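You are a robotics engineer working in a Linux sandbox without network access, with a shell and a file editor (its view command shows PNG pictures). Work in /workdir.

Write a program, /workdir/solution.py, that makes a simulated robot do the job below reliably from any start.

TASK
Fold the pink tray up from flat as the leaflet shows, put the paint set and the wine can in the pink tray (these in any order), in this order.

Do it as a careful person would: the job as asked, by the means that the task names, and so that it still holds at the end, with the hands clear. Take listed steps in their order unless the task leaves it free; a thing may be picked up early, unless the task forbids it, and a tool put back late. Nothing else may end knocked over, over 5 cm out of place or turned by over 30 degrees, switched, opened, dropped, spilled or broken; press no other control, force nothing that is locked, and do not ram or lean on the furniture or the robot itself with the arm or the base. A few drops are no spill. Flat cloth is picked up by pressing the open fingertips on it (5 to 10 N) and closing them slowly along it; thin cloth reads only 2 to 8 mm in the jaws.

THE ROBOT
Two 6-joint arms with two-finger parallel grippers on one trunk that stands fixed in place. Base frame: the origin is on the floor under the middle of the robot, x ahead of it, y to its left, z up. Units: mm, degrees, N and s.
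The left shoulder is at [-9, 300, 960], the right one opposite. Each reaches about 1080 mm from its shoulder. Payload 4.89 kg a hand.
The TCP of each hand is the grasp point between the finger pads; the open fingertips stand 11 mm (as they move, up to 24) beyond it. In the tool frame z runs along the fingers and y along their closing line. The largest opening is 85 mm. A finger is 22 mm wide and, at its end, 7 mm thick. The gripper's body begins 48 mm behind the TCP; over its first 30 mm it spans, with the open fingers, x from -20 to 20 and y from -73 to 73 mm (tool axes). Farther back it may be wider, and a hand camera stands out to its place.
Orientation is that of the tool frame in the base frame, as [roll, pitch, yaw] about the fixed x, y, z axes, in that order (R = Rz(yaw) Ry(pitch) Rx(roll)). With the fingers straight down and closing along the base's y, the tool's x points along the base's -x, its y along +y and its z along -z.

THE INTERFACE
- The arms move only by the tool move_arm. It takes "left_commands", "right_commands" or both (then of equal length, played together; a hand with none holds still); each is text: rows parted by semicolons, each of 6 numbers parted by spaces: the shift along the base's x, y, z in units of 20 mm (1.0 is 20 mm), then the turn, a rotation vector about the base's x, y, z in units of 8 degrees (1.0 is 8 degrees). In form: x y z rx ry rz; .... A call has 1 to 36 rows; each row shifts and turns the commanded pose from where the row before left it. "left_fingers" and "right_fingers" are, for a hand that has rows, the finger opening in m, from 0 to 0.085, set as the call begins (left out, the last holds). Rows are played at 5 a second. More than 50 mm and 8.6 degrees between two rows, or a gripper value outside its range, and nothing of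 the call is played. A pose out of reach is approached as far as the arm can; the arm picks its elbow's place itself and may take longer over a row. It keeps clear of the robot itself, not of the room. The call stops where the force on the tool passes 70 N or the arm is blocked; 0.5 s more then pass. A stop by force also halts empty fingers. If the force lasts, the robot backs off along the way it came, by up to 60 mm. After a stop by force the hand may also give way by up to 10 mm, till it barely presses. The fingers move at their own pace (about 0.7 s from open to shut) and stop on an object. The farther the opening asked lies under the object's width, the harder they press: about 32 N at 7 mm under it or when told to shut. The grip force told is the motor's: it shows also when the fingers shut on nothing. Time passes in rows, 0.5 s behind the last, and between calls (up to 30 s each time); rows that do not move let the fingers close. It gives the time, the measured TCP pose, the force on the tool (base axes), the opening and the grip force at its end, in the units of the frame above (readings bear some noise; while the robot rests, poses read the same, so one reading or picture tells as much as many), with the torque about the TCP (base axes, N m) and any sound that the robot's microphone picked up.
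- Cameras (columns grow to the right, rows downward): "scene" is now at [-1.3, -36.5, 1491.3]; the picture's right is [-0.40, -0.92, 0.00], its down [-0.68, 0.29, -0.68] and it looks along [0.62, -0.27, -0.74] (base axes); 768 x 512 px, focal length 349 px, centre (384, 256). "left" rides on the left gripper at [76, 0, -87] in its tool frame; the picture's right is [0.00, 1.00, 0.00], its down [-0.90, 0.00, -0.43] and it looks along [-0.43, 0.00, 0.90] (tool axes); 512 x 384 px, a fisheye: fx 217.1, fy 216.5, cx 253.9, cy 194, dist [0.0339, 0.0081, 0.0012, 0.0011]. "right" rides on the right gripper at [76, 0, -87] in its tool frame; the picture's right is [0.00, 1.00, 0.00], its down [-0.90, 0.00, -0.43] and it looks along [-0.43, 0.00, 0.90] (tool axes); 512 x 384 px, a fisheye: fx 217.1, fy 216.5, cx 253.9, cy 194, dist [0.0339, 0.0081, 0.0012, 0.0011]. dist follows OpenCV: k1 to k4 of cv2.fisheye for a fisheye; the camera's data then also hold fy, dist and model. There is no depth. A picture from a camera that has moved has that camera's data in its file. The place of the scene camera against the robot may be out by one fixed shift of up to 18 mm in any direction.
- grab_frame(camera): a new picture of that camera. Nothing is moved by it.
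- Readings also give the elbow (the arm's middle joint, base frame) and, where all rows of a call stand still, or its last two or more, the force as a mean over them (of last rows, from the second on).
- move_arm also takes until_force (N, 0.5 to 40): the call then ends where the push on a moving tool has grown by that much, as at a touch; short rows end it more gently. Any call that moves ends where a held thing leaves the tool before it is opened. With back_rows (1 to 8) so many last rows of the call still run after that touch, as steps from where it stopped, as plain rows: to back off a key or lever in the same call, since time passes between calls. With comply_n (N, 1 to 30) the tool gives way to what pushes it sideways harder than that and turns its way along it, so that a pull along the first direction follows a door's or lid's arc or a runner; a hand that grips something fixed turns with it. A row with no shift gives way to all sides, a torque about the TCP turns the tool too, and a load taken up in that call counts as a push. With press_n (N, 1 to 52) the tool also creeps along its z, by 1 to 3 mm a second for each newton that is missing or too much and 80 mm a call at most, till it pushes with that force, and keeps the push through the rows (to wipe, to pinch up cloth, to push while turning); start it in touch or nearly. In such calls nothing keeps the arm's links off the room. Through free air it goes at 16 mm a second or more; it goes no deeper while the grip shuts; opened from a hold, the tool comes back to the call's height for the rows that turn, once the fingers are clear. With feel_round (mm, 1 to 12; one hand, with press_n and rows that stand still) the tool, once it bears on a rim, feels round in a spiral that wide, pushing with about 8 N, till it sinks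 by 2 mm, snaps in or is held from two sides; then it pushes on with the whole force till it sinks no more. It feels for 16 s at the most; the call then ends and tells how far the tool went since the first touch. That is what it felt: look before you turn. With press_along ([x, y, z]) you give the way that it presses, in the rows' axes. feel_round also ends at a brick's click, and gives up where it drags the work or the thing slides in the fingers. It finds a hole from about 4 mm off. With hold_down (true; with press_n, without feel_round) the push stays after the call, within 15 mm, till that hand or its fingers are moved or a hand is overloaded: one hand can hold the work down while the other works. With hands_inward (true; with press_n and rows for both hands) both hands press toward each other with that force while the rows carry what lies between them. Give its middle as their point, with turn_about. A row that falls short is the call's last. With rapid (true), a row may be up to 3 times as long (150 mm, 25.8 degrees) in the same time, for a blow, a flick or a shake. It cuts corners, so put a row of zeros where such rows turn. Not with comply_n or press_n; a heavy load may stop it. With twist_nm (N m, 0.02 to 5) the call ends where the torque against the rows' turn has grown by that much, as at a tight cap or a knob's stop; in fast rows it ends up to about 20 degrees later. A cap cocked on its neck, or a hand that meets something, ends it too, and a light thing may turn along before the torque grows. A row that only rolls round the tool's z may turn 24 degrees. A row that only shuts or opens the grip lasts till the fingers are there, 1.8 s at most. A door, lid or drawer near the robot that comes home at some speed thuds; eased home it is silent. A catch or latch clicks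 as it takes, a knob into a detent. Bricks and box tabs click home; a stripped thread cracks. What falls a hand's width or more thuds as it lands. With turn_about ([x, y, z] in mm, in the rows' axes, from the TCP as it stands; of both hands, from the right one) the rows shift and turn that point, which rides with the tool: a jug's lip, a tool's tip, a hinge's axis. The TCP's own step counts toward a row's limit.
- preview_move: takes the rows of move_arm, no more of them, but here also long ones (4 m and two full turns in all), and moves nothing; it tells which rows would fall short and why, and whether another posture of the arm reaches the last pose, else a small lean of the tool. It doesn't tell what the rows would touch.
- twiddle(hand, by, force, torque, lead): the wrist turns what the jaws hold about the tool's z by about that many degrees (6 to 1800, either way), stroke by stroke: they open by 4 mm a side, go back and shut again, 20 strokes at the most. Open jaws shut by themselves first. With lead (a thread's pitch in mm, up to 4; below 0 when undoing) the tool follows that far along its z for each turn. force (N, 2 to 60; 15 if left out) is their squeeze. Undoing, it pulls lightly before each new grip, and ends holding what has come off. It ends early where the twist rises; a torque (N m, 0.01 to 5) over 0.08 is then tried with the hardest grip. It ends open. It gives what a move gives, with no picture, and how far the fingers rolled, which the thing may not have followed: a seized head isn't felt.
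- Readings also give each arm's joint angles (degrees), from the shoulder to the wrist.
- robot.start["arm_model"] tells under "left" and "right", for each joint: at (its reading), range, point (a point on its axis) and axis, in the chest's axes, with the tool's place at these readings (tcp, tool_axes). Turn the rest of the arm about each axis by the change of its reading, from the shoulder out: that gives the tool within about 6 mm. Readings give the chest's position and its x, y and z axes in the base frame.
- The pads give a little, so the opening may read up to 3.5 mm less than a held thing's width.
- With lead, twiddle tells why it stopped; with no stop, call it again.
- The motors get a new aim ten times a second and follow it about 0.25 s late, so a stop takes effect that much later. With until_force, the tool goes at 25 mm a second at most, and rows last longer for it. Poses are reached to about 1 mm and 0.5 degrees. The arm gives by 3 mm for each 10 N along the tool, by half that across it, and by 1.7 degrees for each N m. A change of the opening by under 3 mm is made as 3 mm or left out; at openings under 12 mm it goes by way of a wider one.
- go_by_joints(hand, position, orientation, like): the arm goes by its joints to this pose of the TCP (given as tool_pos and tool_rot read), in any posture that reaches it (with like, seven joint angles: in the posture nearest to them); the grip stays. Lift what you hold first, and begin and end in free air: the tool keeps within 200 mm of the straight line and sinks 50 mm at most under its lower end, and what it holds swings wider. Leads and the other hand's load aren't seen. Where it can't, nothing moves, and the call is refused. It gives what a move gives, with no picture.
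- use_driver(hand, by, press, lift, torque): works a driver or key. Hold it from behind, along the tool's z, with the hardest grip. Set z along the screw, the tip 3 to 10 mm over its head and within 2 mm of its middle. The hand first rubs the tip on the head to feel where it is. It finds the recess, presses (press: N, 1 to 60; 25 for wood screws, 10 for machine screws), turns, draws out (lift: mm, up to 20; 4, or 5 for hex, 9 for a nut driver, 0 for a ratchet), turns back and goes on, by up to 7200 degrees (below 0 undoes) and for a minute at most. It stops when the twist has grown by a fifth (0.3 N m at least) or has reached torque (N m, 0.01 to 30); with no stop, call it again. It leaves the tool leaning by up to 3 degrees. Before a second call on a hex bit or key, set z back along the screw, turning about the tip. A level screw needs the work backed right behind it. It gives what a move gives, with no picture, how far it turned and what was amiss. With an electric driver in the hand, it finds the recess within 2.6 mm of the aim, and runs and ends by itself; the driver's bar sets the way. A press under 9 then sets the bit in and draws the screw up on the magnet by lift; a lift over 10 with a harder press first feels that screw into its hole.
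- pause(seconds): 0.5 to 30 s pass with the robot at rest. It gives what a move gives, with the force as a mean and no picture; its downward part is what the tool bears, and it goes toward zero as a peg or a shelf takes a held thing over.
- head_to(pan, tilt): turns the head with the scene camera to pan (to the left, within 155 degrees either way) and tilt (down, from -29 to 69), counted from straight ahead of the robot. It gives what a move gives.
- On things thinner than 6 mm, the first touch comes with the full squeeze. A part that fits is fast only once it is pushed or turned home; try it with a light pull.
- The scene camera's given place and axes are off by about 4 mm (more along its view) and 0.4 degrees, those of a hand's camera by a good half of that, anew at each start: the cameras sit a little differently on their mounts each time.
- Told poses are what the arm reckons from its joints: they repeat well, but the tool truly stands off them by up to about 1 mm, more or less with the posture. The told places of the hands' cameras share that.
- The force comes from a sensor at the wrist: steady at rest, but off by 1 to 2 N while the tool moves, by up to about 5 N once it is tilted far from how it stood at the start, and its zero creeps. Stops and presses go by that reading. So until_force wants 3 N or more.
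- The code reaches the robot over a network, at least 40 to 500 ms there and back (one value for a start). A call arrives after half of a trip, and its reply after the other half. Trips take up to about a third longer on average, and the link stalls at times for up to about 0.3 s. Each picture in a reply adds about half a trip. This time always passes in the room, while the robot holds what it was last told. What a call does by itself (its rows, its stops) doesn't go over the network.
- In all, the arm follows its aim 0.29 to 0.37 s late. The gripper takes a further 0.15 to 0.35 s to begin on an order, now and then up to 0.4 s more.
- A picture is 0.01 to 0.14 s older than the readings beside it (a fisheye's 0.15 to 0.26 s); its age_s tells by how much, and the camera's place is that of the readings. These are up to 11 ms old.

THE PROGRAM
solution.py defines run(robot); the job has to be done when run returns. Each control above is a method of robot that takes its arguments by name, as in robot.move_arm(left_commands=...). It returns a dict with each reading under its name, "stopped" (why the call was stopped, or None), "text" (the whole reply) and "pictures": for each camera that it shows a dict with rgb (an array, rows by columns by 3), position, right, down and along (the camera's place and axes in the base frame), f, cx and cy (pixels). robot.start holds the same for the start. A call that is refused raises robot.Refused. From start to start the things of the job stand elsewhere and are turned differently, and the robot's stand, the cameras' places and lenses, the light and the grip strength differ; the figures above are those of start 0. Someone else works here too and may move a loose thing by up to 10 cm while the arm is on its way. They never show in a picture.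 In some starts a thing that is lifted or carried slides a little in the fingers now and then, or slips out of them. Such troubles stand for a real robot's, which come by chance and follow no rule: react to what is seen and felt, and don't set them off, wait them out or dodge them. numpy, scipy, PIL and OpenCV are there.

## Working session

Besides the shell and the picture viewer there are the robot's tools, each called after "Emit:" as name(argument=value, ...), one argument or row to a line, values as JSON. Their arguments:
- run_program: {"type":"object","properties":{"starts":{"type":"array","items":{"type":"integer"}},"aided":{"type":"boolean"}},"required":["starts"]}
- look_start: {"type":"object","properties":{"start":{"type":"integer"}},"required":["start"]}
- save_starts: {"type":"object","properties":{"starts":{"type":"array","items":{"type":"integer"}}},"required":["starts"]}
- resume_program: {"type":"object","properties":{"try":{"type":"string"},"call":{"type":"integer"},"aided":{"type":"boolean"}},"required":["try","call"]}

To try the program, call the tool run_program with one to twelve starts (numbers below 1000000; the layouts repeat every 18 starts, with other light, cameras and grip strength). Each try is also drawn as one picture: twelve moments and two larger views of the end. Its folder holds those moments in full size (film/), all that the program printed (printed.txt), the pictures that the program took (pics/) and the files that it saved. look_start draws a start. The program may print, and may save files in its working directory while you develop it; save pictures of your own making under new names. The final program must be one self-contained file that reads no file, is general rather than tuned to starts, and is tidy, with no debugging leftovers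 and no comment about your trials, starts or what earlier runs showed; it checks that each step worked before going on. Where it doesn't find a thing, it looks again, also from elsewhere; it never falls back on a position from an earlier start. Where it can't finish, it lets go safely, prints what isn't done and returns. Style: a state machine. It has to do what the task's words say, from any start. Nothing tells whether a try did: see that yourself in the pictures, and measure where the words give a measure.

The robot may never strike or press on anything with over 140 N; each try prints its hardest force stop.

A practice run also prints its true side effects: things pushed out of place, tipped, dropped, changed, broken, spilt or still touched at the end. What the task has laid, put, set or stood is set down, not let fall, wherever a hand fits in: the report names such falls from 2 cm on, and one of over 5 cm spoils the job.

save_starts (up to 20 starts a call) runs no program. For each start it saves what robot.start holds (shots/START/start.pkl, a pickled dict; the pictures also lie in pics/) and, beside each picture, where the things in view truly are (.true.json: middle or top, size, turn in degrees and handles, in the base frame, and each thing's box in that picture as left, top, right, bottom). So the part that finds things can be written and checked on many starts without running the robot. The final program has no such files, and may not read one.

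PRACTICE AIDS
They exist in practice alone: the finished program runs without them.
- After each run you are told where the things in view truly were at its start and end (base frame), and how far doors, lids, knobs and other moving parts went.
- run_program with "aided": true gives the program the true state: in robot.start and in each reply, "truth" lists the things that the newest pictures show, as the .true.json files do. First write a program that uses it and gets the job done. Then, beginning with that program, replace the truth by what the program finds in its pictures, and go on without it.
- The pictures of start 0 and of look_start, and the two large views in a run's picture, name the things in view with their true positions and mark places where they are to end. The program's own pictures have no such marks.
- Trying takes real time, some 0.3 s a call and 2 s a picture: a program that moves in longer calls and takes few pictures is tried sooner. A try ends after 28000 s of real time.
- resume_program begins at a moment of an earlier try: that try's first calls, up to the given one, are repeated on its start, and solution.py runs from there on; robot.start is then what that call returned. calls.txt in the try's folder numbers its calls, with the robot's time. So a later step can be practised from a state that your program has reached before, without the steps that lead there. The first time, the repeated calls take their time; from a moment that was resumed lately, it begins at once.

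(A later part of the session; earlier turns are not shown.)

```bash
cd /workdir; md5sum solution.py; wc -l solution.py; ls runs | tail -20; ls runs/041_start186
```

```text
26ae2e590464ebe504368100837509da  solution.py
1601 solution.py
035_start96
035_start98
035_start99
036_start104
037_start104
038_start104
039_start104
040_start104
041_start180
041_start181
041_start182
041_start183
041_start184
041_start185
041_start186
041_start187
041_start188
041_start189
041_start190
041_start191
calls.txt
film
film.png
pics
printed.txt
solution.py
```

```bash
cd /workdir; cat src/f_job.py
```

```text
# ---------------------------------------------------------------------------------- the job

class State(enum.Enum):
    SURVEY = "find the blank and the table's edge"
    SLIDE = "slide the blank to the table's edge"
    WALLS = "fold up the long walls"
    EARS = "fold in the ears"
    END_WALLS = "fold over the end walls and click their tabs home"
    SET_BACK = "set the tray back on the table"
    PAINT_SET = "put the paint set in the tray"
    WINE_CAN = "put the wine can in the tray"
    DONE = "nothing"


MOST_VISITS = 12            # to any one state
MOST_DRAGS = 4
MOST_STRETCH = 860.0        # that the left arm can make up for by leaning its hand
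LEAST_STRETCH = 180.0       # below which the right arm would meet the robot's body
DRAG_SHARE = 0.6            # of the fingers' way that a dragged blank follows
WALL_UP, EAR_IN = 82.0, 55.0    # least angles at which these creases count as folded
WALL_SLANT, END_SLANT = 29.0, 15.0      # at most, of a crease against the table's edge
INSET = 62.0                # of the tray's middle from the table's edge, for folding
SLIDING_RADIUS = 140.0      # the mean arm of the friction under the flat blank
SPRUNG_END = (50.0, 58.0, 33.0)     # the creases of an end wall that has not latched
PAINT_BERTH = 32.0          # from the tray's middle toward the table's edge
LOW_CARRY, HIGH_CARRY = 9.0, 76.0       # the height of a load over the table, and over the wall
CAN_GRIP = 73.0             # the height at which the can is held
CAN_AREA = 700.0            # at least, of the tray's opening that the can takes up


class Job:
    """The state machine. Each state looks, does one thing and names the state to follow."""

    def __init__(self, robot):
        self.link = Link(robot)
        self.left, self.right = Arm(self.link, "left"), Arm(self.link, "right")
        self.scene_mount = np.zeros(6)
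        self.top_view = None
        self.looked_at_call = None
        self.tray = self.edge = self.leaflet = self.paint_set = self.can = None
        self.obstacles = None
        self.drags = 0
        self.in_doubt = []                      # creases worked on since the last look
        self.folds = collections.Counter()      # how often each crease has been worked on
        self.latched = set()
        self.crossing = None                    # where a load that never arrived was to cross the wall
        self.can_taken = False                  # since it was last known to stand on the table

    def run(self):
        handlers = {State.SURVEY: self.survey, State.SLIDE: self.slide, State.WALLS: self.walls,
                    State.EARS: self.ears, State.END_WALLS: self.end_walls,
                    State.SET_BACK: self.set_back, State.PAINT_SET: self.load_paint_set,
                    State.WINE_CAN: self.load_can}
        state, visits = State.SURVEY, collections.Counter()
        while state is not State.DONE and visits[state] < MOST_VISITS:
            visits[state] += 1
            try:
                state = handlers[state]()
            except Trouble as trouble:
                print(f"While trying to {state.value}: {trouble}.")
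                self.clear_hands()
        self.clear_hands()
        states = list(State)
        undone = [step.value for step in states[states.index(state):-1]]
        print("Not done: " + "; ".join(undone) + "." if undone else "The tray is folded and loaded.")

    # ------------------------------------------------------------------ keeping the hands clear

    @property
    def table(self):
        return self.tray.middle[2]

    @property
    def outward(self):
        return -self.edge.left

    def park_left(self):
        arm = self.left
        place = arm.base + [420, -90, 130]
        if norm(arm.position - place) > 30:
            arm.fly(arm.rise_to(place[2] - 40) + [(place, pointing(-Z, Y))])

    def stand_by(self):
        """The right hand waits beside the table, where it still sees the tray."""
        place = self.tray.middle + 200 * self.outward + 170 * Z
        self.right.fly(self.right.rise_to(self.table + 130) + [(place, pointing(-Z, -self.edge.along))], OPEN)

    def clear_hands(self):
        """Set down what is carried, let go and withdraw both hands."""
        for arm in (self.right, self.left):
            steps = [self.park_left if arm is self.left else self.stand_by]
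            if self.edge is None:
                steps = []
            elif arm.position[2] < self.table + 110 or arm.carrying:
                steps.insert(0, lambda arm=arm: self.let_go(arm))
            for step in steps:
                try:
                    step()
                except Trouble as trouble:
                    print(f"While withdrawing: {trouble}.")

    def let_go(self, arm):
        if arm.carrying and arm.gap > 20:
            arm.probe(np.r_[arm.position[:2], self.table + 24], 4)
        arm.carrying = False
        if arm.gap > 1:
            arm.grip(min(OPEN, arm.gap + 24))
        arm.move([(arm.position - 70 * arm.rotation[:, 2], None)])

    # ------------------------------------------------------------------ looking

    def scene_view(self):
        return self.link.view("scene", self.scene_mount)

    def view_from_above(self, arm, point, height, camera_side):
        """A picture with the hand's camera over a point and the TCP at a height above it."""
        place = arm.within_reach(point + height * Z - (CAMERA_OUT - 20) * camera_side)
        arm.fly(arm.rise_to(self.table + 125) + [(place, pointing(-Z, camera_side))], OPEN)
        return arm.view()

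    def loose_creases(self):
        """The creases whose angles the silhouette has to tell."""
        walls = [side for side in SIDES if self.folds[WALL[side]]]
        ends = [end for end in SIDES if end not in self.latched]
        return ([WALL[side] for side in walls] + [EAR[end, side] for end in ends for side in walls]
                + [crease for end in ends if self.folds[END[end][0]] for crease in END[end]])

    def read_tray(self, view):
        """The tray as this view shows it, or None if the model does not fit."""
        loose = self.loose_creases()
        tray, match = fit_tray([view], scan_creases(view, self.tray, self.in_doubt), PLACE + loose)
        if match < 0.75:
            _, tray = search_tray(view, self.tray, 180, range(-45, 46, 5))
            tray, _ = fit_tray([view], tray, PLACE)
            tray, match = fit_tray([view], scan_creases(view, tray, loose), PLACE + loose)
        return tray if match > 0.65 else None

    def look(self):
        """Measure the tray from above; where that fails, from higher up and with the head."""
        if self.looked_at_call == self.link.calls:
            return self.tray
        self.park_left()
        for height in (170, 170, 250, 170):
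            before = self.tray
            side = self.right.easiest(before.middle, -Z, before.v)[:, 0]
            self.top_view = self.view_from_above(self.right, before.middle, height, side)
            tray = self.read_tray(self.top_view)
            if tray is not None:
                self.tray, self.in_doubt = tray, []
                if height == 170 and norm(tray.middle - before.middle) < 40:
                    self.looked_at_call = self.link.calls
                    return tray
            elif height > 170:
                self.stand_by()
                self.tray = self.read_tray(self.scene_view()) or before
        raise Trouble("the tray is not to be seen")

    def spot_things(self, views, reach):
        """Note where the paint set and the can now are, as far as these views show them."""
        for view in views:
            near = self.paint_set[0] if self.paint_set else self.tray.middle
            found = find_paint_set(view, near, reach if self.paint_set else 650)
            if found:
                self.paint_set = found
                break
        for view in views:
            near = self.can if self.can is not None else self.tray.middle
            found = find_can(view, near, reach if self.can is not None else 550, self.tray)
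            if found is not None and self.edge.offset(found) > 0:
                self.can = found
                break
        self.map_obstacles()

    def feel_table(self):
        """The table's height, by a touch on the middle of the blank."""
        arm = self.right
        touch, _ = fingertips_on(self.tray.point(0, 0, MID_CARD), Z, arm.aim[1])
        arm.fly([(touch + 22 * Z, None)], SHUT)
        if not arm.probe(touch - 22 * Z, 4, speed=15):
            raise Trouble("the fingers found no table")
        return self.table + arm.position[2] - touch[2]

    def survey(self):
        """Find the blank, true up the cameras on it, and find what lies round it."""
        self.park_left()
        scene = self.scene_view()
        self.tray = find_blank(scene)
        for pan in (-20, 10, -45):
            if self.tray is None:
                self.right.fly([(self.right.base + [380, -150, 130], pointing(-Z, -X))])
                self.link.call("head_to", pan=pan, tilt=50)
                self.tray = find_blank(self.scene_view())
        if self.tray is None:
            raise Trouble("the blank is not to be seen")

        views = []
        for camera_side in (Y, -X, -Y):
            views.append(self.view_from_above(self.right, self.tray.middle, 220, camera_side))
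            _, guess = search_tray(views[-1], self.tray, 150, range(-30, 31, 5))
            self.tray, _ = fit_tray(views[-1:], guess, PLACE + [Z_AT])
        self.tray = self.tray.changed(Z_AT, self.feel_table())
        self.tray, match = fit_tray(views, self.tray, PLACE, self.right.mount)
        if match < 0.75:
            self.right.mount[:] = 0
            raise Trouble("the pictures of the blank do not agree")

        aside = self.tray.middle + [-120, -330, 240]
        self.right.fly(self.right.rise_to(self.table + 170) + [(aside, pointing(-Z, -X))], OPEN)
        scene = self.scene_view()
        fit_tray([scene], self.tray, [], self.scene_mount)
        self.edge = find_table_edge([scene, views[0]], self.tray.middle)
        if self.edge is None:
            raise Trouble("the table's edge is not to be seen")
        self.leaflet = find_leaflet([scene, views[2]], self.tray.middle, self.edge)
        self.spot_things([scene] + views, 150)
        return State.SLIDE

    # ------------------------------------------------------------------ moving the tray

    def map_obstacles(self):
        """Note the points on the table that the tray should keep away from."""
        points = [np.zeros((1, 3))]
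        if self.leaflet:
            points.append(self.leaflet.at(np.linspace(-215, 215, 44)[:, None], 0))
        if self.can is not None:
            points.append([self.can + (CAN_RADIUS + 12) * level(a) for a in range(0, 360, 15)])
        if self.paint_set:
            points.append(paint_set_outline(*self.paint_set))
        self.obstacles = np.vstack(points)[:, :2]

    def clearance(self, places, outline=None):
        """The least gap between the obstacles and the tray at these places; below 0 if they meet.

        An outline in the tray's axes stands for something else that moves with the tray.
        """
        if outline is None:
            outline = (np.vstack(places[0].outlines()) - places[0].middle) @ np.c_[places[0].u, places[0].v]
        hull = cv2.convexHull(np.float32(outline))[:, 0]
        sides = np.roll(hull, -1, 0) - hull
        normals = np.c_[sides[:, 1], -sides[:, 0]] / np.linalg.norm(sides, axis=1, keepdims=True)
        limits = (normals * hull).sum(1)
        return min((((self.obstacles - place.middle[:2]) @ np.c_[place.u, place.v][:2]) @ normals.T
                    - limits).max(1).min() for place in places)

    def left_stretch(self, middle):
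        """How far the left arm would have to stretch to hold the tray down at this place."""
        return self.left.stretch(middle + 50 * self.edge.left + 40 * Z)

    def right_stretch(self, middle, out):
        """How tightly the right arm would fold to get under a flap that points this way."""
        return min(self.right.stretch(middle + reach * out - 15 * Z, tilted(-out, 45))
                   for reach in (130, 190, 245))

    def awkwardness(self, middle, out):
        """A cost for folding at this place: neither arm should be near an end of its reach."""
        stretch = self.left_stretch(middle)
        return (0.6 * abs(self.edge.offset(middle) - INSET)
                + 0.15 * max(0, stretch - 790) + 3 * max(0, stretch - MOST_STRETCH + 30)
                + max(0, LEAST_STRETCH + 45 - self.right_stretch(middle, out)))

    def station(self):
        """The place at the edge with room for the tray to turn round, and the way a flap should point."""
        here = (self.tray.middle - self.edge.point) @ self.edge.along

        def cost(middle):
            room = np.linalg.norm(self.obstacles - middle[:2], axis=1).min() - BLANK_RADIUS
            return (self.awkwardness(middle, self.outward) - min(room, 20)
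                    + 0.03 * norm(middle - self.tray.middle))

        places = (self.edge.at(here + shift, inset) for shift in range(-160, 161, 5) for inset in range(46, 67, 4))
        middle = np.r_[min(places, key=cost)[:2], self.table]
        ways = (turned(slant * Z) @ self.outward for slant in range(8))
        return middle, min(ways, key=lambda out: self.awkwardness(middle, out))

    def overhangs(self, direction, slant):
        """Whether the flap in this direction points over the table's edge, within a slant."""
        middle = self.tray.middle
        return (direction @ self.outward > cos(slant) and 30 < self.edge.offset(middle) < 76
                and self.left_stretch(middle) < MOST_STRETCH
                and self.right_stretch(middle, direction) > LEAST_STRETCH)

    def plan_push(self, tray):
        """The best push from a place to the edge: its cost, the blank's way and the spot to push.

        Pushed beside its middle, the blank turns as it goes.
        """
        side = np.sign(tray.v @ self.edge.left)
        plans = []
        for contact in range(-100, 101, 20):
            bend = math.degrees(-side * contact / SLIDING_RADIUS ** 2)
            places = [tray]
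            while len(places) < 12 and (left := self.edge.offset(places[-1].middle) - INSET) > 2:
                step, last = min(25, left), places[-1]
                chord = turned(bend * step / 2 * Z) @ last.v * -side * step
                places.append(last.moved(last.middle + chord, bend * step))
            spot = np.array([contact, side * (BASE_V + WALL_HEIGHT + 11)])
            hand = spot + [[-73, 0], [73, 0], [-73, side * 22], [73, side * 22]]
            slant = abs(wrap(places[-1].state[YAW] - self.edge.direction, 180))
            cost = (self.awkwardness(places[-1].middle, -side * places[-1].v)
                    + 0.4 * slant + 4 * max(0, slant - 17)
                    + 0.04 * abs(contact) + 3 * max(0, self.right.stretch(tray.point(*spot, 100)) - 795)
                    + max(0, 30 - self.clearance(places[1:] or places))
                    + 3 * max(0, 12 - self.clearance(places, hand)))
            plans.append((cost, places, tray.direction(*spot, 0)))
        return min(plans, key=lambda plan: plan[0])

    def best_start(self):
        """The shift that takes the blank to the best place to be pushed from; it may be none."""
        tray = self.tray
        room = min(self.clearance([tray]), 20)

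        def cost(shift):
            places = [tray.moved(tray.middle + share * shift) for share in (0.5, 1)]
            drag = 12 + 0.08 * norm(shift) + 3 * max(0, room - self.clearance(places))
            return self.plan_push(places[-1])[0] + (drag if shift.any() else 0)

        return min((along * self.edge.along + left * self.edge.left
                    for along in range(-100, 101, 25) for left in range(-50, 51, 25)), key=cost)

    def slide_fingers(self, start, way, force):
        """Set the open fingertips down at a pose and slide them through others, pressing lightly."""
        arm = self.right
        position, rotation = start
        position = np.r_[position[:2], self.table + tip_length(OPEN)]
        arm.fly([(position + 100 * Z, rotation), (position + 10 * Z, rotation)], OPEN)
        if not arm.probe(position - 12 * Z, 4, speed=15):
            raise Trouble("the fingers found no table")
        way = [(np.r_[place[:2], arm.aim[0][2]], orientation) for place, orientation in way]
        arm.move(way, speed=60, press_n=force)
        arm.move([(arm.position - 3 * arm.rotation[:, 0] + 12 * Z, None)])

    def slide(self):
        """Push the blank by its far long edge till a wall overhangs the table.

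        Where that would take it too near to something, first drag it aside by its base.
        """
        tray = self.look()
        if any(self.overhangs(side * tray.v, WALL_SLANT) for side in SIDES):
            return State.WALLS
        shift = self.best_start() if self.drags < MOST_DRAGS else np.zeros(3)
        if shift.any():
            self.drags += 1
            self.tray = tray.moved(tray.middle + shift)
            rotation = pointing(-Z, self.outward)
            slip = shift * (1 / DRAG_SHARE - 1) / 2
            self.slide_fingers((tray.middle - slip, rotation), [(self.tray.middle + slip, rotation)], 6)
            return State.SLIDE
        _, places, spot = self.plan_push(tray)
        behind = tray.v * np.sign(tray.v @ spot)
        rotation = pointing(-Z, -behind)
        turns = [turned((place.state[YAW] - tray.state[YAW]) * Z) for place in places]
        self.tray = places[-1]
        self.slide_fingers((tray.middle + spot + 7 * behind, rotation),
                           [(place.middle + turn @ spot, turn @ rotation) for place, turn in zip(places, turns)], 3)
        return State.SLIDE

    def carry_tray(self, goal, turns):
        """Take a standing long wall and slide the tray to a goal, by the best of these turns.

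        A turn that is too long for the wrist is made in part.
        """
        arm, tray = self.right, self.tray
        plans = []
        for side, facing, whole, part in itertools.product(SIDES, SIDES, turns, (1, 0.5)):
            if tray.state[WALL[side]] < 60:
                continue
            turn, grip = whole * part, tray.direction(0, side * (BASE_V + 1), 48)
            places = [tray] + [tray.moved(goal, turn * share)
                               for share in np.linspace(0, 1, int(abs(turn) / 8) + 2)]
            way = []
            for place in places:
                spin = turned((place.state[YAW] - tray.state[YAW]) * Z)
                way.append((place.middle + spin @ grip, spin @ pointing(-Z, facing * tray.u)))
            roll = np.abs(np.unwrap([arm.twist(*pose) for pose in way], period=360)).max()
            stretch = max(arm.stretch(position + 70 * Z) for position, _ in way[::4])
            cost = (0.02 * roll + 20 * max(0, roll - 166) + 5 * max(0, stretch - 800) + 100 * (1 - part)
                    + 0.05 * abs(whole) - min(self.clearance(places), 20))
            plans.append((cost, way, places[-1]))
        if not plans:
            raise Trouble("no wall stands to take the tray by")
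        _, way, end = min(plans, key=lambda plan: plan[0])

        position, rotation = way[0]
        arm.fly([(position + 90 * Z, rotation), (position + 34 * Z, rotation)], 40)
        if arm.probe(position, 5):
            raise Trouble("the fingers met the tray")
        arm.grip(SHUT)
        if not 0.6 < arm.gap < 6:
            raise Trouble("the fingers do not hold the wall")
        self.tray = end
        arm.move(way[1:])
        arm.grip(40)

    def present(self, direction):
        """Turn the tray at the station so that this direction of it points over the edge."""
        self.spot_things([self.top_view, self.scene_view()], 150)
        middle, out = self.station()
        turn = wrap(bearing(out) - bearing(direction))
        self.carry_tray(middle, [turn, turn - math.copysign(360, turn)] if abs(turn) > 150 else [turn])

    def set_back(self):
        """Slide the finished tray in until all of it stands on the table."""
        tray = self.look()
        inset = self.edge.offset(tray.middle)
        needed = BASE_U * abs(tray.u @ self.outward) + BASE_V * abs(tray.v @ self.outward) + 25
        if inset > needed - 15:
            return State.PAINT_SET
        self.carry_tray(tray.middle + (needed - inset) * self.edge.left, [0])
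        return State.SET_BACK

    # ------------------------------------------------------------------ folding

    def hold_down(self, point):
        """Press the base on the table with the left hand, and make sure it lay as last seen."""
        arm = self.left
        self.stand_by()
        away = level(bearing(point - arm.base))
        tilt = next((t for t in range(0, 36, 3) if arm.stretch(point + 90 * Z, tilted(away, t)) < 802), 36)
        rotation = pointing(tilted(away, tilt), self.edge.left)
        position, _ = fingertips_on(point + MID_CARD * Z, Z, rotation)
        above = arm.within_reach(position + 50 * self.edge.left + 280 * Z, rotation[:, 2])
        arm.fly([(above, rotation), (position + 75 * Z, rotation)], SHUT)
        first_view = None if arm.mount.any() else arm.view()
        arm.move([(position + 25 * Z, None)])
        if not arm.probe(position - 8 * Z, 4) or arm.position[2] > position[2] + 6:
            raise Trouble("the left hand did not find the tray's base")
        arm.move([arm.aim] * 4, press_n=25, hold_down=True, press_along=[0, 0, -1])
        seen, match = fit_tray([self.right.view()], self.tray, PLACE)
        if match < 0.5 or norm(seen.middle - self.tray.middle) > 6 or norm(seen.u - self.tray.u) > sin(3):
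            raise Trouble("the tray has moved")
        if first_view:
            fit_tray([first_view], self.tray, [], arm.mount)

    def release(self):
        self.right.fly(self.right.rise_to(self.table + 130))
        self.park_left()

    def worked_on(self, creases, angles):
        """Note what these creases should now read; the next look has the last word."""
        self.tray = self.tray.changed(creases, angles)
        self.folds.update(creases)
        self.in_doubt += creases

    def raise_flap(self, out, hinge, top, dwell):
        """Get the shut fingertips under an overhanging flap and swing it up round its crease."""
        arm, middle = self.right, self.tray.middle
        rotation = arm.easiest(middle + hinge * out, tilted(-out, 45), left_of(out))

        def tips(beyond, z):
            return middle + (hinge + beyond) * out + z * Z - tip_length(SHUT) * rotation[:, 2], rotation

        def arc(first, last):
            return [fingertips_on(middle + (hinge + 38 * cos(a)) * out + (MID_CARD + 38 * sin(a)) * Z,
                                  sin(a) * out - cos(a) * Z, rotation)
                    for a in np.linspace(first, last, int(abs(last - first) / 11) + 2)]

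        arm.fly([tips(118, 80), tips(103, -30)], SHUT)
        arm.move([tips(46, -32)] + arc(0, top), speed=70)
        self.link.wait(dwell)
        arm.move(arc(top, 0.53 * top) + [tips(60, 60), tips(80, 100)], speed=120)

    def walls(self):
        """Fold each long wall well past upright, since the card springs back."""
        tray = self.look()
        todo = [side for side in SIDES if tray.state[WALL[side]] < WALL_UP - 2 * self.folds[WALL[side]] + 2]
        if not todo:
            return State.EARS
        side = max(todo, key=lambda side: side * tray.v @ self.outward)
        if not self.overhangs(side * tray.v, WALL_SLANT):
            if max(tray.state[WALL[side]] for side in SIDES) < 60:
                return State.SLIDE
            self.present(side * tray.v)
            return State.WALLS
        self.hold_down(tray.point(0, -side * 18, 0))
        top = min(158 + 5 * self.folds[WALL[side]], 168)
        self.worked_on([WALL[side]] + [EAR[end, side] for end in SIDES], [86, -12, -12])
        self.raise_flap(side * tray.v, BASE_V, top, 3.5)
        self.release()
        return State.WALLS

    def fold_ear(self, end, side):
        """Sweep the upright shut fingers round the ear's crease, from outside to well inside."""
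        arm, tray = self.right, self.tray
        rotation = pointing(-Z, end * tray.u)
        hinge = tray.point(end * WALL_U, side * (BASE_V + 1.5), 10)

        def arc(first, last):
            return [fingertips_on(hinge + 38 * tray.direction(end * cos(a), -side * sin(a), 0),
                                  tray.direction(end * sin(a), side * cos(a), 0), rotation)
                    for a in np.linspace(first, last, int(abs(last - first) / 14) + 2)]

        sweep = arc(min(tray.state[EAR[end, side]], 0) - 28, 139)
        arm.fly([(sweep[0][0] + 80 * Z, rotation), (sweep[0][0] + 48 * Z, rotation)], SHUT)
        if arm.probe(sweep[0][0], 5):
            raise Trouble("the fingers came down on an ear")
        self.worked_on([EAR[end, side]], [85])
        arm.move(sweep[1:], speed=70)
        self.link.wait(3.5)
        back = arc(139, 62)
        arm.move(back + [(back[-1][0] + 70 * Z, None)], speed=120)

    def ears(self):
        """Fold in the two ears at the end that is nearer to the table's edge."""
        tray = self.look()
        todo = [ear for ear, crease in EAR.items() if tray.state[crease] < EAR_IN]
        if not todo:
            return State.END_WALLS
        end = max((end for end, _ in todo), key=lambda end: end * tray.u @ self.outward)
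        if not self.overhangs(end * tray.u, END_SLANT):
            self.present(end * tray.u)
            return State.EARS
        self.hold_down(tray.point(-end * 52, 0, 0))
        for side in SIDES:
            if (end, side) in todo:
                self.fold_ear(end, side)
        self.release()
        return State.EARS

    def fork(self, out, reach, z, slope, gap):
        """The pose with the inner finger's tip at a reach and a height, the fingers at a slope."""
        up = cos(slope) * out + sin(slope) * Z
        across = sin(slope) * out - cos(slope) * Z
        tip = self.tray.middle + reach * out + z * Z
        camera_side = self.right.easiest(self.tray.middle, -Z, left_of(out))[:, 0]
        return tip + gap / 2 * across + tip_length(gap) * up, pointing(-up, camera_side)

    def crease_end(self, out):
        """Take the end flap between the fingers like a fork and bend it at the end wall's top."""
        arm = self.right

        def fork(reach, z, slope):
            return self.fork(out, reach, z, slope, 20)

        arm.fly([fork(205, 90, 45), fork(205, -8, 45)], OPEN)
        arm.move([fork(152, -8, 45), fork(152, 6, 45)], speed=90)
        arm.grip(20)
        arm.move([fork(152, 6, slope) for slope in np.linspace(52.5, 105, 8)])
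        self.link.wait(2)
        arm.move([fork(152, 8, slope) for slope in np.linspace(98, 70, 5)], gap=45)
        arm.fly([fork(175, 70, 70)])

    def roll_end(self, out):
        """Roll the flap over the ears with one finger, and pinch the doubled wall together."""
        arm = self.right

        def fork(reach, z, gap=40):
            return self.fork(out, reach, z, 90, gap)

        arm.fly([fork(168, 75)], 40)
        arm.move([fork(*spot) for spot in ((142, 76), (115, 77), (97, 69), (86, 57))], speed=40)
        arm.move([fork(*spot) for spot in ((78, 47), (81, 36), (86, 25))], speed=25)
        self.link.wait(1.5)
        arm.move([fork(92, 14)], speed=25)
        for reach, z, gap in ((95, 15, 26), (99, 15, 18), (102, 16, 12.5)):
            arm.move([fork(reach, z, gap)], speed=10, gap=gap)
        arm.grip(SHUT)
        arm.grip(25)
        arm.move([(arm.aim[0] + 55 * Z, None)])

    def press_tabs(self, out):
        """Press on the top of the doubled wall until both of its tabs have clicked."""
        arm = self.right
        arm.grip(SHUT)
        for across, force in ((0, 6), (-38, 10), (38, 10)):
            top, rotation = self.fork(out, 108, 54, 90, SHUT)
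            top = top + across * left_of(out)
            arm.move([(top + 10 * Z, rotation)])
            met = arm.probe(top - 6 * Z, force, speed=10)
            arm.move([(top + 12 * Z, rotation)])
            if self.link.clicks >= 2 or not met:
                break

    def end_walls(self):
        """Fold an end wall up, over its ears and down, till both of its tabs have clicked."""
        tray = self.look()
        todo = [end for end in SIDES if end not in self.latched]
        if not todo:
            return State.SET_BACK
        if any(tray.state[EAR[end, side]] < EAR_IN for end in todo for side in SIDES):
            return State.EARS
        end = max(todo, key=lambda end: end * tray.u @ self.outward)
        out = end * tray.u
        if not self.overhangs(out, END_SLANT):
            self.present(out)
            return State.END_WALLS
        self.hold_down(tray.middle - 52 * out)
        self.link.clicks = 0
        fresh = not self.folds[END[end][0]]
        self.worked_on(END[end], SPRUNG_END)
        if fresh:
            self.crease_end(out)
            self.raise_flap(out, BASE_U, 89, 2)
        self.roll_end(out)
        self.press_tabs(out)
        if self.link.clicks >= 2:
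            self.latched.add(end)
            self.tray = self.tray.changed(END[end] + [EAR[end, side] for side in SIDES], 90)
            self.in_doubt = []
        self.release()
        return State.END_WALLS

    # ------------------------------------------------------------------ loading
```

View /workdir/runs/041_start186/film.png

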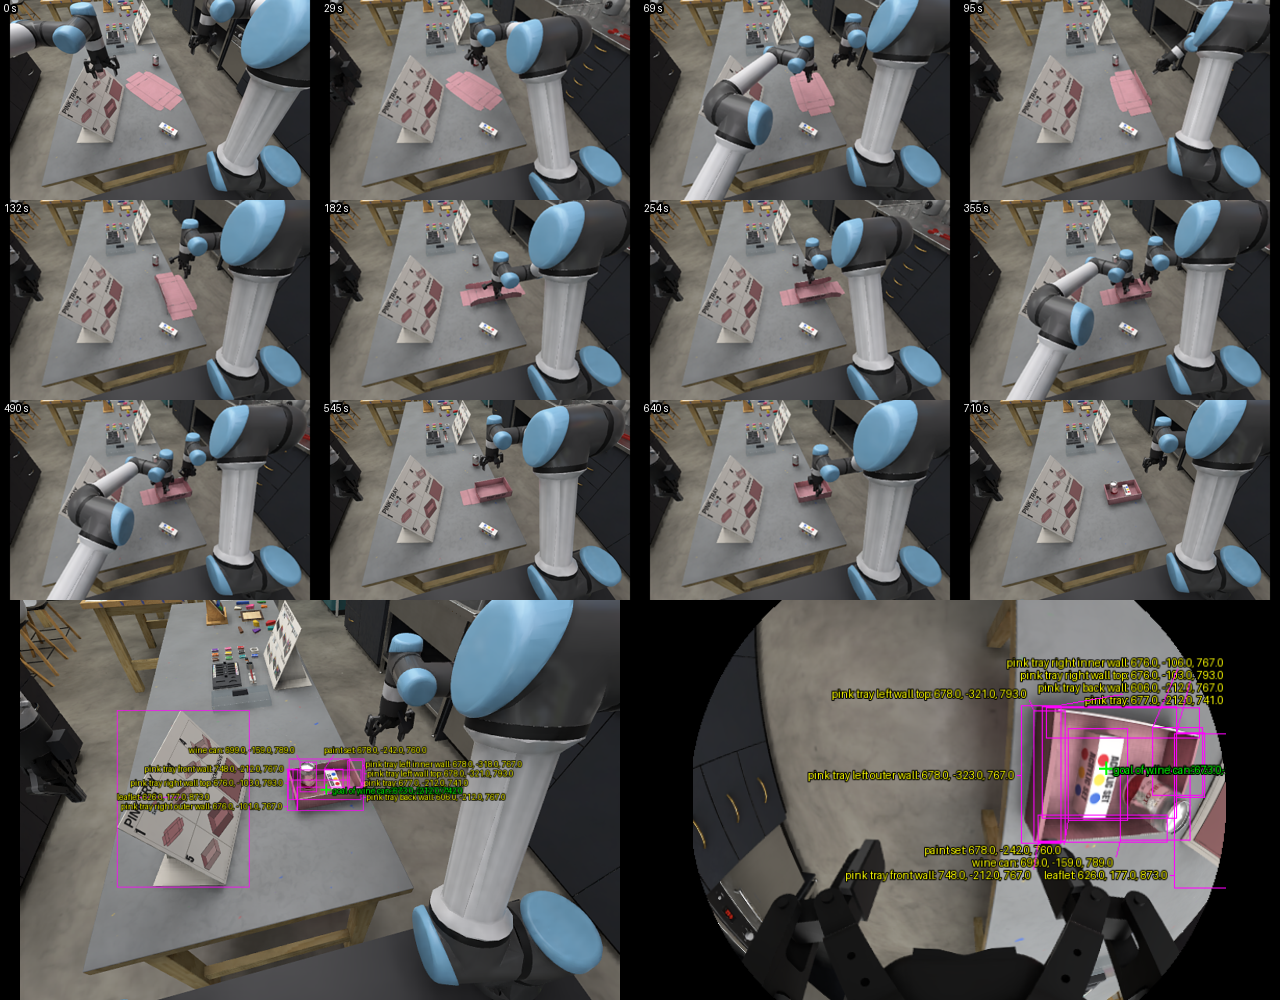

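```bash
cd /workdir; cat src/g_load.py; cat runs/041_start186/printed.txt; ls runs/041_start186/pics | wc -l
```

```text
    def outside_tray(self, point):
        """How far a point lies outside the tray's base; below 0 within it."""
        offset = point - self.tray.middle
        return max(abs(offset @ self.tray.u) - BASE_U, abs(offset @ self.tray.v) - BASE_V)

    def on_floor(self, u, v):
        return self.tray.point(u, v, 2 * MID_CARD)

    def free_berth(self):
        """The spot on the tray's floor that is farthest from its walls and from the paint set."""
        taken = paint_set_outline(*self.paint_set)

        def room(point):
            return min(-self.outside_tray(point) - 5, np.linalg.norm((taken - point)[:, :2], axis=1).min())

        return max((self.on_floor(u, v) for u in range(-75, 76, 5) for v in sorted(range(-40, 41, 5), key=abs)),
                   key=room)

    def leaflet_points(self):
        return leaflet_face(self.leaflet) if self.leaflet else np.zeros((0, 3))

    def make_way_for(self, arm):
        if arm is self.left:
            self.stand_by()
        else:
            self.park_left()

    def take(self, arm, width):
        """Close the fingers on a thing of this width, and check that they hold it."""
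        arm.grip(width - 12)
        if abs(arm.gap - width) > 8:
            arm.grip(OPEN)
            raise Trouble("the fingers did not close on it")
        arm.carrying = True

    def set_down(self, arm, position):
        """Lower what is held until it stands, near this position of the TCP."""
        if not arm.probe(position - 14 * Z, 3.5, speed=12):
            raise Trouble("nothing took the weight of the load")
        arm.carrying = False

    def put_in_tray(self, arm, foot, radius, berth, turn):
        """Carry what is held low over the table, then over the wall, and set it down.

        If it meets something on the way down, it goes back to the table beside the tray.
        """
        position, rotation = arm.aim
        final = turned(turn * Z) @ rotation
        goal = berth + turned(turn * Z) @ (position - foot)
        shares = np.linspace(0, 1, 25)[:, None]
        straight = foot + shares * (berth - foot)
        bow = 4 * shares * (1 - shares) * left_of(unit(berth - foot))
        hazards = self.leaflet_points()[::20, :2] if self.leaflet else np.zeros((1, 2))

        def cost(depth):
            room = np.linalg.norm((straight + depth * bow)[3:-3, None, :2] - hazards, axis=2).min()
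            return 0.3 * abs(depth) - min(room, radius + 60)

        track = straight + min(range(-60, 61, 20), key=cost) * bow
        low = [foot] + [point for point in track[1:] if self.outside_tray(point) > radius + 45][::-4][::-1]
        low = [point + position - foot for point in low]
        beside = (np.r_[low[-1][:2], goal[2] + HIGH_CARRY], rotation)
        above = (goal + HIGH_CARRY * Z, final)
        over = low[-1] + shares * (goal - low[-1])
        wall = np.argmin([abs(self.outside_tray(point)) for point in over])
        self.crossing = (arm, over[wall], turned(turn * shares[wall] * Z) @ rotation, low[-1])
        arm.move([(point + LOW_CARRY * Z, None) for point in low] + [beside, above], speed=130)
        self.crossing = None
        if arm.probe(goal + 26 * Z, 5):
            arm.move([above, beside, (low[-1] + 26 * Z, None)], speed=80)
            self.set_down(arm, low[-1])
            raise Trouble("its place in the tray is not free")
        self.set_down(arm, goal)

    def lay_in_tray(self, arm, foot, direction, size, berth):
        """Take a long thing from above by its sides and lay it across the tray."""
        length, width, height = size
        away = level(bearing(foot - arm.base))
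        tilt = next((t for t in range(0, 20, 4) if arm.stretch(foot + 60 * Z, tilted(away, t)) < 805), 20)
        rotation = arm.easiest(foot, tilted(away, tilt), level(direction))
        arm.fly([(foot + (height + 26 + tilt) * Z, rotation)])
        if arm.probe(foot + (29 + tilt / 4) * Z, 5):
            raise Trouble("the fingers came down on something")
        self.take(arm, width)
        turn = wrap(bearing(arm.easiest(berth, -Z, self.tray.v)[:, 0]) - bearing(rotation[:, 0]))
        self.put_in_tray(arm, foot, length / 2, berth, turn)
        arm.grip(width + 20)
        arm.move([(arm.aim[0] + 70 * Z, None)])

    def take_off_wall(self, arm, wall, rotation, beside):
        """Take the paint set where it leans on the wall, and put it back on the table."""
        self.make_way_for(arm)
        arm.fly(arm.rise_to(self.table + 150) + [(wall + 105 * Z, rotation)], OPEN)
        arm.probe(wall + 50 * Z, 5)
        self.take(arm, PAINT_SIZE[1])
        arm.move([(wall + 115 * Z, None), (beside + 115 * Z, None)], speed=80)
        self.set_down(arm, beside)
        arm.grip(OPEN)
        arm.move([(beside + 115 * Z, None)])

    def locate_paint_set(self):
        """Bring a hand over the paint set, looking until two pictures in a row agree."""
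        if self.paint_set is None:
            raise Trouble("the paint set is not to be seen")
        for height in (150, 105, 105, 105):
            foot, direction = self.paint_set
            arm = self.left if foot[1] > 150 else self.right
            self.make_way_for(arm)
            rotation = arm.easiest(foot, -Z, level(direction))
            arm.fly(arm.rise_to(self.table + height) + [(foot + height * Z, rotation)], OPEN)
            self.paint_set = find_paint_set(arm.view(), np.r_[foot[:2], self.table], 130)
            if self.paint_set is None:
                raise Trouble("the paint set is no longer there")
            if height < 150 and norm(self.paint_set[0] - foot) < 8:
                return arm
        raise Trouble("the paint set does not stay in one place")

    def paint_set_is_in(self):
        found = find_paint_set(self.top_view, self.tray.middle, 90)
        if found and max(self.outside_tray(point) for point in paint_set_outline(*found)) < 4:
            self.paint_set = found
            return True
        return False

    def load_paint_set(self):
        """Lay the paint set in the tray; if it has slipped onto the wall, take it off that first."""
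        tray = self.look()
        crossing, self.crossing = self.crossing, None
        if self.paint_set_is_in():
            return State.WINE_CAN
        if self.paint_set is None:
            self.search_table()
        if crossing and (self.paint_set is None or self.outside_tray(self.paint_set[0]) < 55):
            self.paint_set = None
            self.take_off_wall(*crossing)
            return State.PAINT_SET
        arm = self.locate_paint_set()
        (foot, direction), self.paint_set = self.paint_set, None
        berth = self.on_floor(math.copysign(PAINT_BERTH, tray.u @ self.outward), 0)
        self.lay_in_tray(arm, foot, direction, PAINT_SIZE, berth)
        return State.PAINT_SET

    def plan_can_grip(self):
        """The arm, the heading and tilt of its fingers, and the TCP's place from the can's foot.

        The can may stand at the very end of an arm's reach, where only the fingertips get to it,
        and the leaflet in the left arm's way.
        """
        face = self.leaflet_points()
        plans = []
        for arm, tilt, swing, short, higher in itertools.product(
                (self.right, self.left), range(10, 68, 3), range(-20, 51, 10), (0, 6, 12, 18, 23, 27, 32), (0, 12)):
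            ahead = level(bearing(self.can - arm.base) + swing)
            grip, axis = (CAN_GRIP + higher) * Z - short * ahead, tilted(ahead, tilt)
            stretch = arm.stretch(self.can + grip, axis)
            if stretch < 815:
                cost = (tilt + 2 * short + 200 * (short > 27) + higher + 0.2 * abs(swing)
                        + max(0, stretch - 790) + 60 * (arm is self.left)
                        + 4 * max(0, 40 - arm.room(self.can + grip, axis, face)))
                plans.append((cost, arm, ahead, tilt, grip))
        if not plans:
            raise Trouble("the can is out of reach")
        return min(plans, key=lambda plan: plan[0])[1:]

    def locate_can(self):
        """Bring a hand before the can, looking until two pictures in a row agree."""
        if self.can is None:
            self.search_table()
        if self.can is None:
            raise Trouble("the can is not to be seen")
        for back, height in ((130, 190), (70, 125), (70, 125), (70, 125)):
            foot = self.can
            arm, ahead, tilt, grip = self.plan_can_grip()
            self.make_way_for(arm)
            rotation = pointing(tilted(ahead, tilt if back < 130 else max(tilt - 15, 25)), -ahead)
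            place = arm.within_reach(foot - back * ahead + height * Z, rotation[:, 2])
            arm.fly(arm.rise_to(place[2]) + [(place, rotation)], OPEN)
            self.can = find_can(arm.view(), np.r_[foot[:2], self.table], 130, self.tray)
            if self.can is None:
                raise Trouble("the can is no longer there")
            if back < 130 and norm(self.can - foot) < 8:
                return arm, ahead, tilt, grip
        raise Trouble("the can does not stay in one place")

    def locate_fallen_can(self):
        """Where the can lies on its side, or None. From straight above, a standing one shows no band."""
        spot = self.tray.middle + 150 * self.edge.along
        for height, reach in ((220, 330), (130, 80)):
            view = self.view_from_above(self.right, spot, height, level(bearing(self.right.base - spot)))
            found = find_fallen_can(view, spot, reach, self.tray)
            if found is None:
                return None
            spot = found[0]
        return found

    def load_can(self):
        """Put the can in the tray; if it is too far off for a full grip, draw it nearer first."""
        self.look()
        self.crossing = None
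        if not self.paint_set_is_in():
            return State.PAINT_SET
        if self.can_taken and pale_area(self.top_view, self.tray, self.paint_set) > CAN_AREA:
            return State.DONE
        berth = self.free_berth()
        if self.can_taken and (fallen := self.locate_fallen_can()):
            self.lay_in_tray(self.right, *fallen, (CAN_HEIGHT, 2 * CAN_RADIUS, 2 * CAN_RADIUS), berth)
            return State.WINE_CAN

        arm, ahead, tilt, grip = self.locate_can()
        foot, self.can, self.can_taken = self.can, None, True
        position = foot + grip
        arm.move([(position - 45 * ahead + 15 * Z, None), (position, None)], speed=50)
        self.take(arm, 2 * CAN_RADIUS)
        if arm is self.right and tilt <= 43 and norm(grip[:2]) < 7:
            self.put_in_tray(arm, foot, CAN_RADIUS, berth, wrap(bearing(berth - arm.base) - bearing(ahead)))
        else:
            draw = 85 * level(bearing(self.right.base - foot))
            arm.move([(position + draw / 12 + 3 * Z, None), (position + draw + 3 * Z, None)], speed=40)
            self.set_down(arm, position + draw)
            self.can, self.can_taken = foot + draw, False
        arm.grip(OPEN)
        back = arm.aim[0] - 55 * arm.aim[1][:, 2]
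        arm.move([(back, None), (back + 50 * Z, None)])
        return State.WINE_CAN

    def search_table(self):
        """Look the table over anew; while a thing is missing, from other places as well."""
        self.park_left()
        self.stand_by()
        self.spot_things([self.scene_view(), self.right.view()], 650)
        for shift in (220, -220):
            if self.paint_set is None or self.can is None:
                spot = self.tray.middle + shift * self.edge.along + 60 * self.outward
                self.spot_things([self.view_from_above(self.right, spot, 220, self.outward)], 650)


def run(robot):
    Job(robot).run()
The tray is folded and loaded.
94
```

```bash
cd /workdir; cat src/e_arm.py; cat dev/build.py
```

```text
# ---------------------------------------------------------------------------------- the arms

UPPER_ARM, FOREARM, WRIST, HAND, ARM_OFFSET = 425.0, 392.0, 100.0, 242.0, 134.0
CAMERA_OUT = 76.0       # how far the hand camera stands out along the tool's x
OPEN, SHUT = 85.0, 0.0


def tip_length(gap):
    """How far the fingertips stand beyond the TCP at this opening."""
    return float(np.interp(gap, [0, 20, 40, 60, 85], [24, 23.3, 21.3, 17.8, 11]))


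def pointing(axis, camera_side):
    """The orientation with the fingers along an axis and the camera toward a side."""
    z = unit(axis)
    x = unit(camera_side - z * (camera_side @ z))
    return np.column_stack([x, np.cross(z, x), z])


def tilted(direction, tilt):
    """Straight down, swung toward a level direction."""
    return sin(tilt) * direction - cos(tilt) * Z


def join_rotation(heading, lean):
    return turned(lean) @ pointing(-Z, -level(heading))


def split_rotation(rotation, near):
    """An orientation as the heading of an upright tool, taken near a given one, and a lean."""
    axis = np.cross(-Z, rotation[:, 2])
    lean = axis / (norm(axis) + 1e-12) * math.degrees(math.atan2(norm(axis), -rotation[2, 2]))
    return near + wrap(bearing(turned(-lean) @ -rotation[:, 0]) - near), lean


def fingertips_on(point, normal, rotation):
    """The pose at which the shut fingertips rest against the card's face at this point."""
    across, closing, along = rotation.T @ normal
    bulk = 11 * abs(across) + 5.8 * abs(closing) + 1.2 * (along + math.hypot(closing, along))
    return point + (MID_CARD + bulk) * normal - tip_length(SHUT) * rotation[:, 2], rotation


class Link:
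    """The robot, with its latest readings and counts of its calls and of the clicks it has heard."""

    def __init__(self, robot):
        self.robot = robot
        self.readings = dict(robot.start)
        self.calls = self.clicks = 0

    def call(self, control, **arguments):
        self.calls += 1
        try:
            reply = getattr(self.robot, control)(**arguments)
        except self.robot.Refused as refusal:
            raise Trouble(f"{control} was refused: {refusal}") from refusal
        self.readings.update(reply)
        self.clicks += str(reply.get("heard", "")).count("click")
        return reply

    def view(self, camera, mount):
        return View(self.call("grab_frame", camera=camera)["pictures"][camera], mount)

    def wait(self, seconds):
        self.call("pause", seconds=seconds)


class Arm:
    """One arm. A way is a list of poses, each a position and an orientation (None keeps it)."""

    def __init__(self, link, name):
        self.link, self.name = link, name
        self.side = 1 if name == "left" else -1
        start = link.robot.start
        self.base = np.add(start["chest position"], start["arm_model"][name]["point"][0])
        self.aim = (self.position, self.rotation)
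        self.mount = np.zeros(6)
        self.carrying = False

    def reading(self, key):
        return self.link.readings[f"{self.name}_{key}"]

    @property
    def position(self):
        return np.array(self.reading("tool_pos"), float)

    @property
    def rotation(self):
        return Rotation.from_euler("xyz", self.reading("tool_rot"), degrees=True).as_matrix()

    @property
    def gap(self):
        return self.reading("finger_gap")

    def view(self):
        return self.link.view(self.name, self.mount)

    def azimuth(self, position, axis=-Z):
        """The bearing of the arm's plane for a tool at this place."""
        wrist = position - HAND * axis - self.base
        return bearing(wrist) + self.side * math.degrees(math.asin(min(1, ARM_OFFSET / norm(wrist[:2]))))

    def posture(self, position, axis):
        """How far the arm must stretch for a pose, and its limbs as (end, end, radius)."""
        ahead = level(self.azimuth(position, axis))
        inward = -self.side * left_of(ahead)
        hand = position - HAND * axis
        wrist = hand + WRIST * unit(np.cross(left_of(ahead), axis)) - ARM_OFFSET * inward
        span = wrist - self.base
        stretch = norm(span)
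        bend = min(1, (UPPER_ARM ** 2 + stretch ** 2 - FOREARM ** 2) / (2 * UPPER_ARM * stretch))
        rise = math.degrees(math.atan2(span[2], span @ ahead) + math.acos(bend))
        elbow = self.base + UPPER_ARM * (cos(rise) * ahead + sin(rise) * Z)
        return stretch, [(elbow + 7 * inward, wrist + 7 * inward, 60),
                         (elbow + 27 * inward, elbow + 147 * inward, 60),
                         (wrist - 13 * inward, wrist + 127 * inward, 40),
                         (hand, position - 60 * axis, 42)]

    def stretch(self, position, axis=-Z):
        return self.posture(position, axis)[0]

    def room(self, position, axis, points):
        """The least gap between the arm's limbs and these points."""
        gaps = [math.inf]
        for first, last, radius in self.posture(position, axis)[1] if len(points) else []:
            share = np.clip((points - first) @ (last - first) / norm(last - first) ** 2, 0, 1)
            gaps.append(np.linalg.norm(points - first - np.outer(share, last - first), axis=1).min() - radius)
        return min(gaps)

    def within_reach(self, position, axis=-Z):
        """This position, drawn in toward the arm's base as far as it takes to reach it with ease."""
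        inward = level(bearing(self.base - position))
        for _ in range(60):
            if self.stretch(position, axis) < 795:
                break
            position = position + 10 * inward
        return position

    def twist(self, position, rotation):
        """How far the wrist is rolled from the middle of its range at this pose."""
        azimuth = self.azimuth(position, rotation[:, 2])
        return split_rotation(rotation, azimuth)[0] - azimuth

    def easiest(self, position, axis, camera_line):
        """Of the two orientations with the camera on this line, the one with less wrist roll."""
        return min((pointing(axis, side * camera_line) for side in SIDES),
                   key=lambda rotation: abs(self.twist(position, rotation)))

    def play(self, poses, gap=None, **options):
        """Go through the poses, one a row. Gives why the arm stopped early, or None."""
        restarts = 0
        while poses:
            part = poses[:36]
            rows = [np.r_[(to[0] - start[0]) / 20, turn_between(start[1], to[1]) / 8]
                    for start, to in zip([self.aim] + part, part)]
            orders = {f"{self.name}_commands": "; ".join(" ".join(f"{v:.4f}" for v in row) for row in rows)}
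            if gap is not None:
                orders[f"{self.name}_fingers"] = gap / 1000
            stop = self.link.call("move_arm", **orders, **options)["stopped"]
            self.aim = part[-1]
            if stop or "press_n" in options:
                self.aim = (self.position, self.aim[1])
                self.settle(1.7)
            if not stop:
                poses = poses[36:]
            elif "held thing" in stop and not self.carrying and restarts < 3:
                row = re.search(r"row (\d+)", stop)
                row = int(row.group(1)) if row else 1
                poses = self.steps([poses[row - 1]], 30, 7) + poses[row:]
                restarts += 1
            else:
                self.carrying &= "held thing" not in stop
                return stop
        return None

    def settle(self, degrees=0.7):
        """Take the measured pose for the commanded one where they clearly differ."""
        position, rotation = self.aim
        self.aim = (self.position if norm(self.position - position) > 1 else position,
                    self.rotation if norm(turn_between(rotation, self.rotation)) > degrees else rotation)

    def steps(self, way, millimetres, degrees):
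        poses, (position, rotation) = [], self.aim
        for target, orientation in way:
            turn = np.zeros(3) if orientation is None else turn_between(rotation, orientation)
            count = max(1, math.ceil(max(norm(target - position) / millimetres, norm(turn) / degrees) - 1e-6))
            poses += [(position + (target - position) * share, turned(turn * share) @ rotation)
                      for share in np.arange(1, count + 1) / count]
            position, rotation = poses[-1]
        return poses

    def move(self, way, speed=100, gap=None, **options):
        """Follow a way exactly, at a speed in mm/s."""
        stop = self.play(self.steps(way, speed / 5, 8.4), gap, **options)
        if stop:
            raise Trouble(f"the {self.name} hand {stop}")

    def probe(self, target, force, speed=25):
        """Go gently toward a position. Tells whether the hand met something on the way."""
        stop = self.play(self.steps([(target, None)], speed / 5, 8.4), until_force=force)
        if stop and "as much as was asked" not in stop:
            raise Trouble(f"the {self.name} hand {stop}")
        return bool(stop)

    def grip(self, gap):
        self.play([self.aim], gap)

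    def fly(self, way, gap=None):
        """Go quickly through free air, rolling the wrist the way round that its range allows."""
        joints = self.reading("joint angles")
        position, rotation = self.aim
        heading, lean = split_rotation(rotation, self.side * (joints[6] - joints[0]))
        poses = []
        for target, orientation in way:
            to_heading, to_lean = heading, lean
            if orientation is not None:
                to_heading, to_lean = split_rotation(orientation, self.azimuth(target, orientation[:, 2]))
            angle = math.hypot(to_heading - heading, norm(to_lean - lean))
            count = max(1, math.ceil(max(norm(target - position) / 70, angle / 14)))
            poses += [(position + (target - position) * share,
                       join_rotation(heading + (to_heading - heading) * share, lean + (to_lean - lean) * share))
                      for share in [*np.arange(1, count + 1) / count, 1]]
            position, heading, lean = target, to_heading, to_lean
        stop = self.play(poses + poses[-1:], gap, rapid=True)
        short = norm(self.position - position) > 25 or norm(turn_between(self.rotation, poses[-1][1])) > 4
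        self.settle()
        if stop or short:
            raise Trouble(f"the {self.name} hand {stop or 'did not get to its place'}")

    def rise_to(self, height):
        """The way straight up to at least this height."""
        position, rotation = self.aim
        return [(self.within_reach(position + max(0, height - position[2]) * Z, rotation[:, 2]), None)]


import sys, glob, base64, argparse
p=argparse.ArgumentParser()
p.add_argument('--pure',action='store_true'); p.add_argument('--stop',default=''); p.add_argument('--resume',nargs=2); p.add_argument('--troubles',type=int,default=4); p.add_argument('--hook')
a=p.parse_args()
src=''.join(open(f).read() for f in sorted(glob.glob('/workdir/src/*.py')))
open('/workdir/dev/sol.py','w').write(src)
if not a.pure:
    res=None
    if a.resume: res=(int(a.resume[1]),base64.b64encode(open('/workdir/runs/%s/state_%03d.pkl'%(a.resume[0],int(a.resume[1])),'rb').read()).decode())
    src+=open('/workdir/dev/wrap.py').read()+f"STOP_AT={a.stop.split(',')!r}\nRESUME={res!r}\nMAX_TROUBLES={a.troubles}\n"
    if a.hook: src+=open(a.hook).read()
compile(src,'solution.py','exec')
open('/workdir/solution.py','w').write(src)
```

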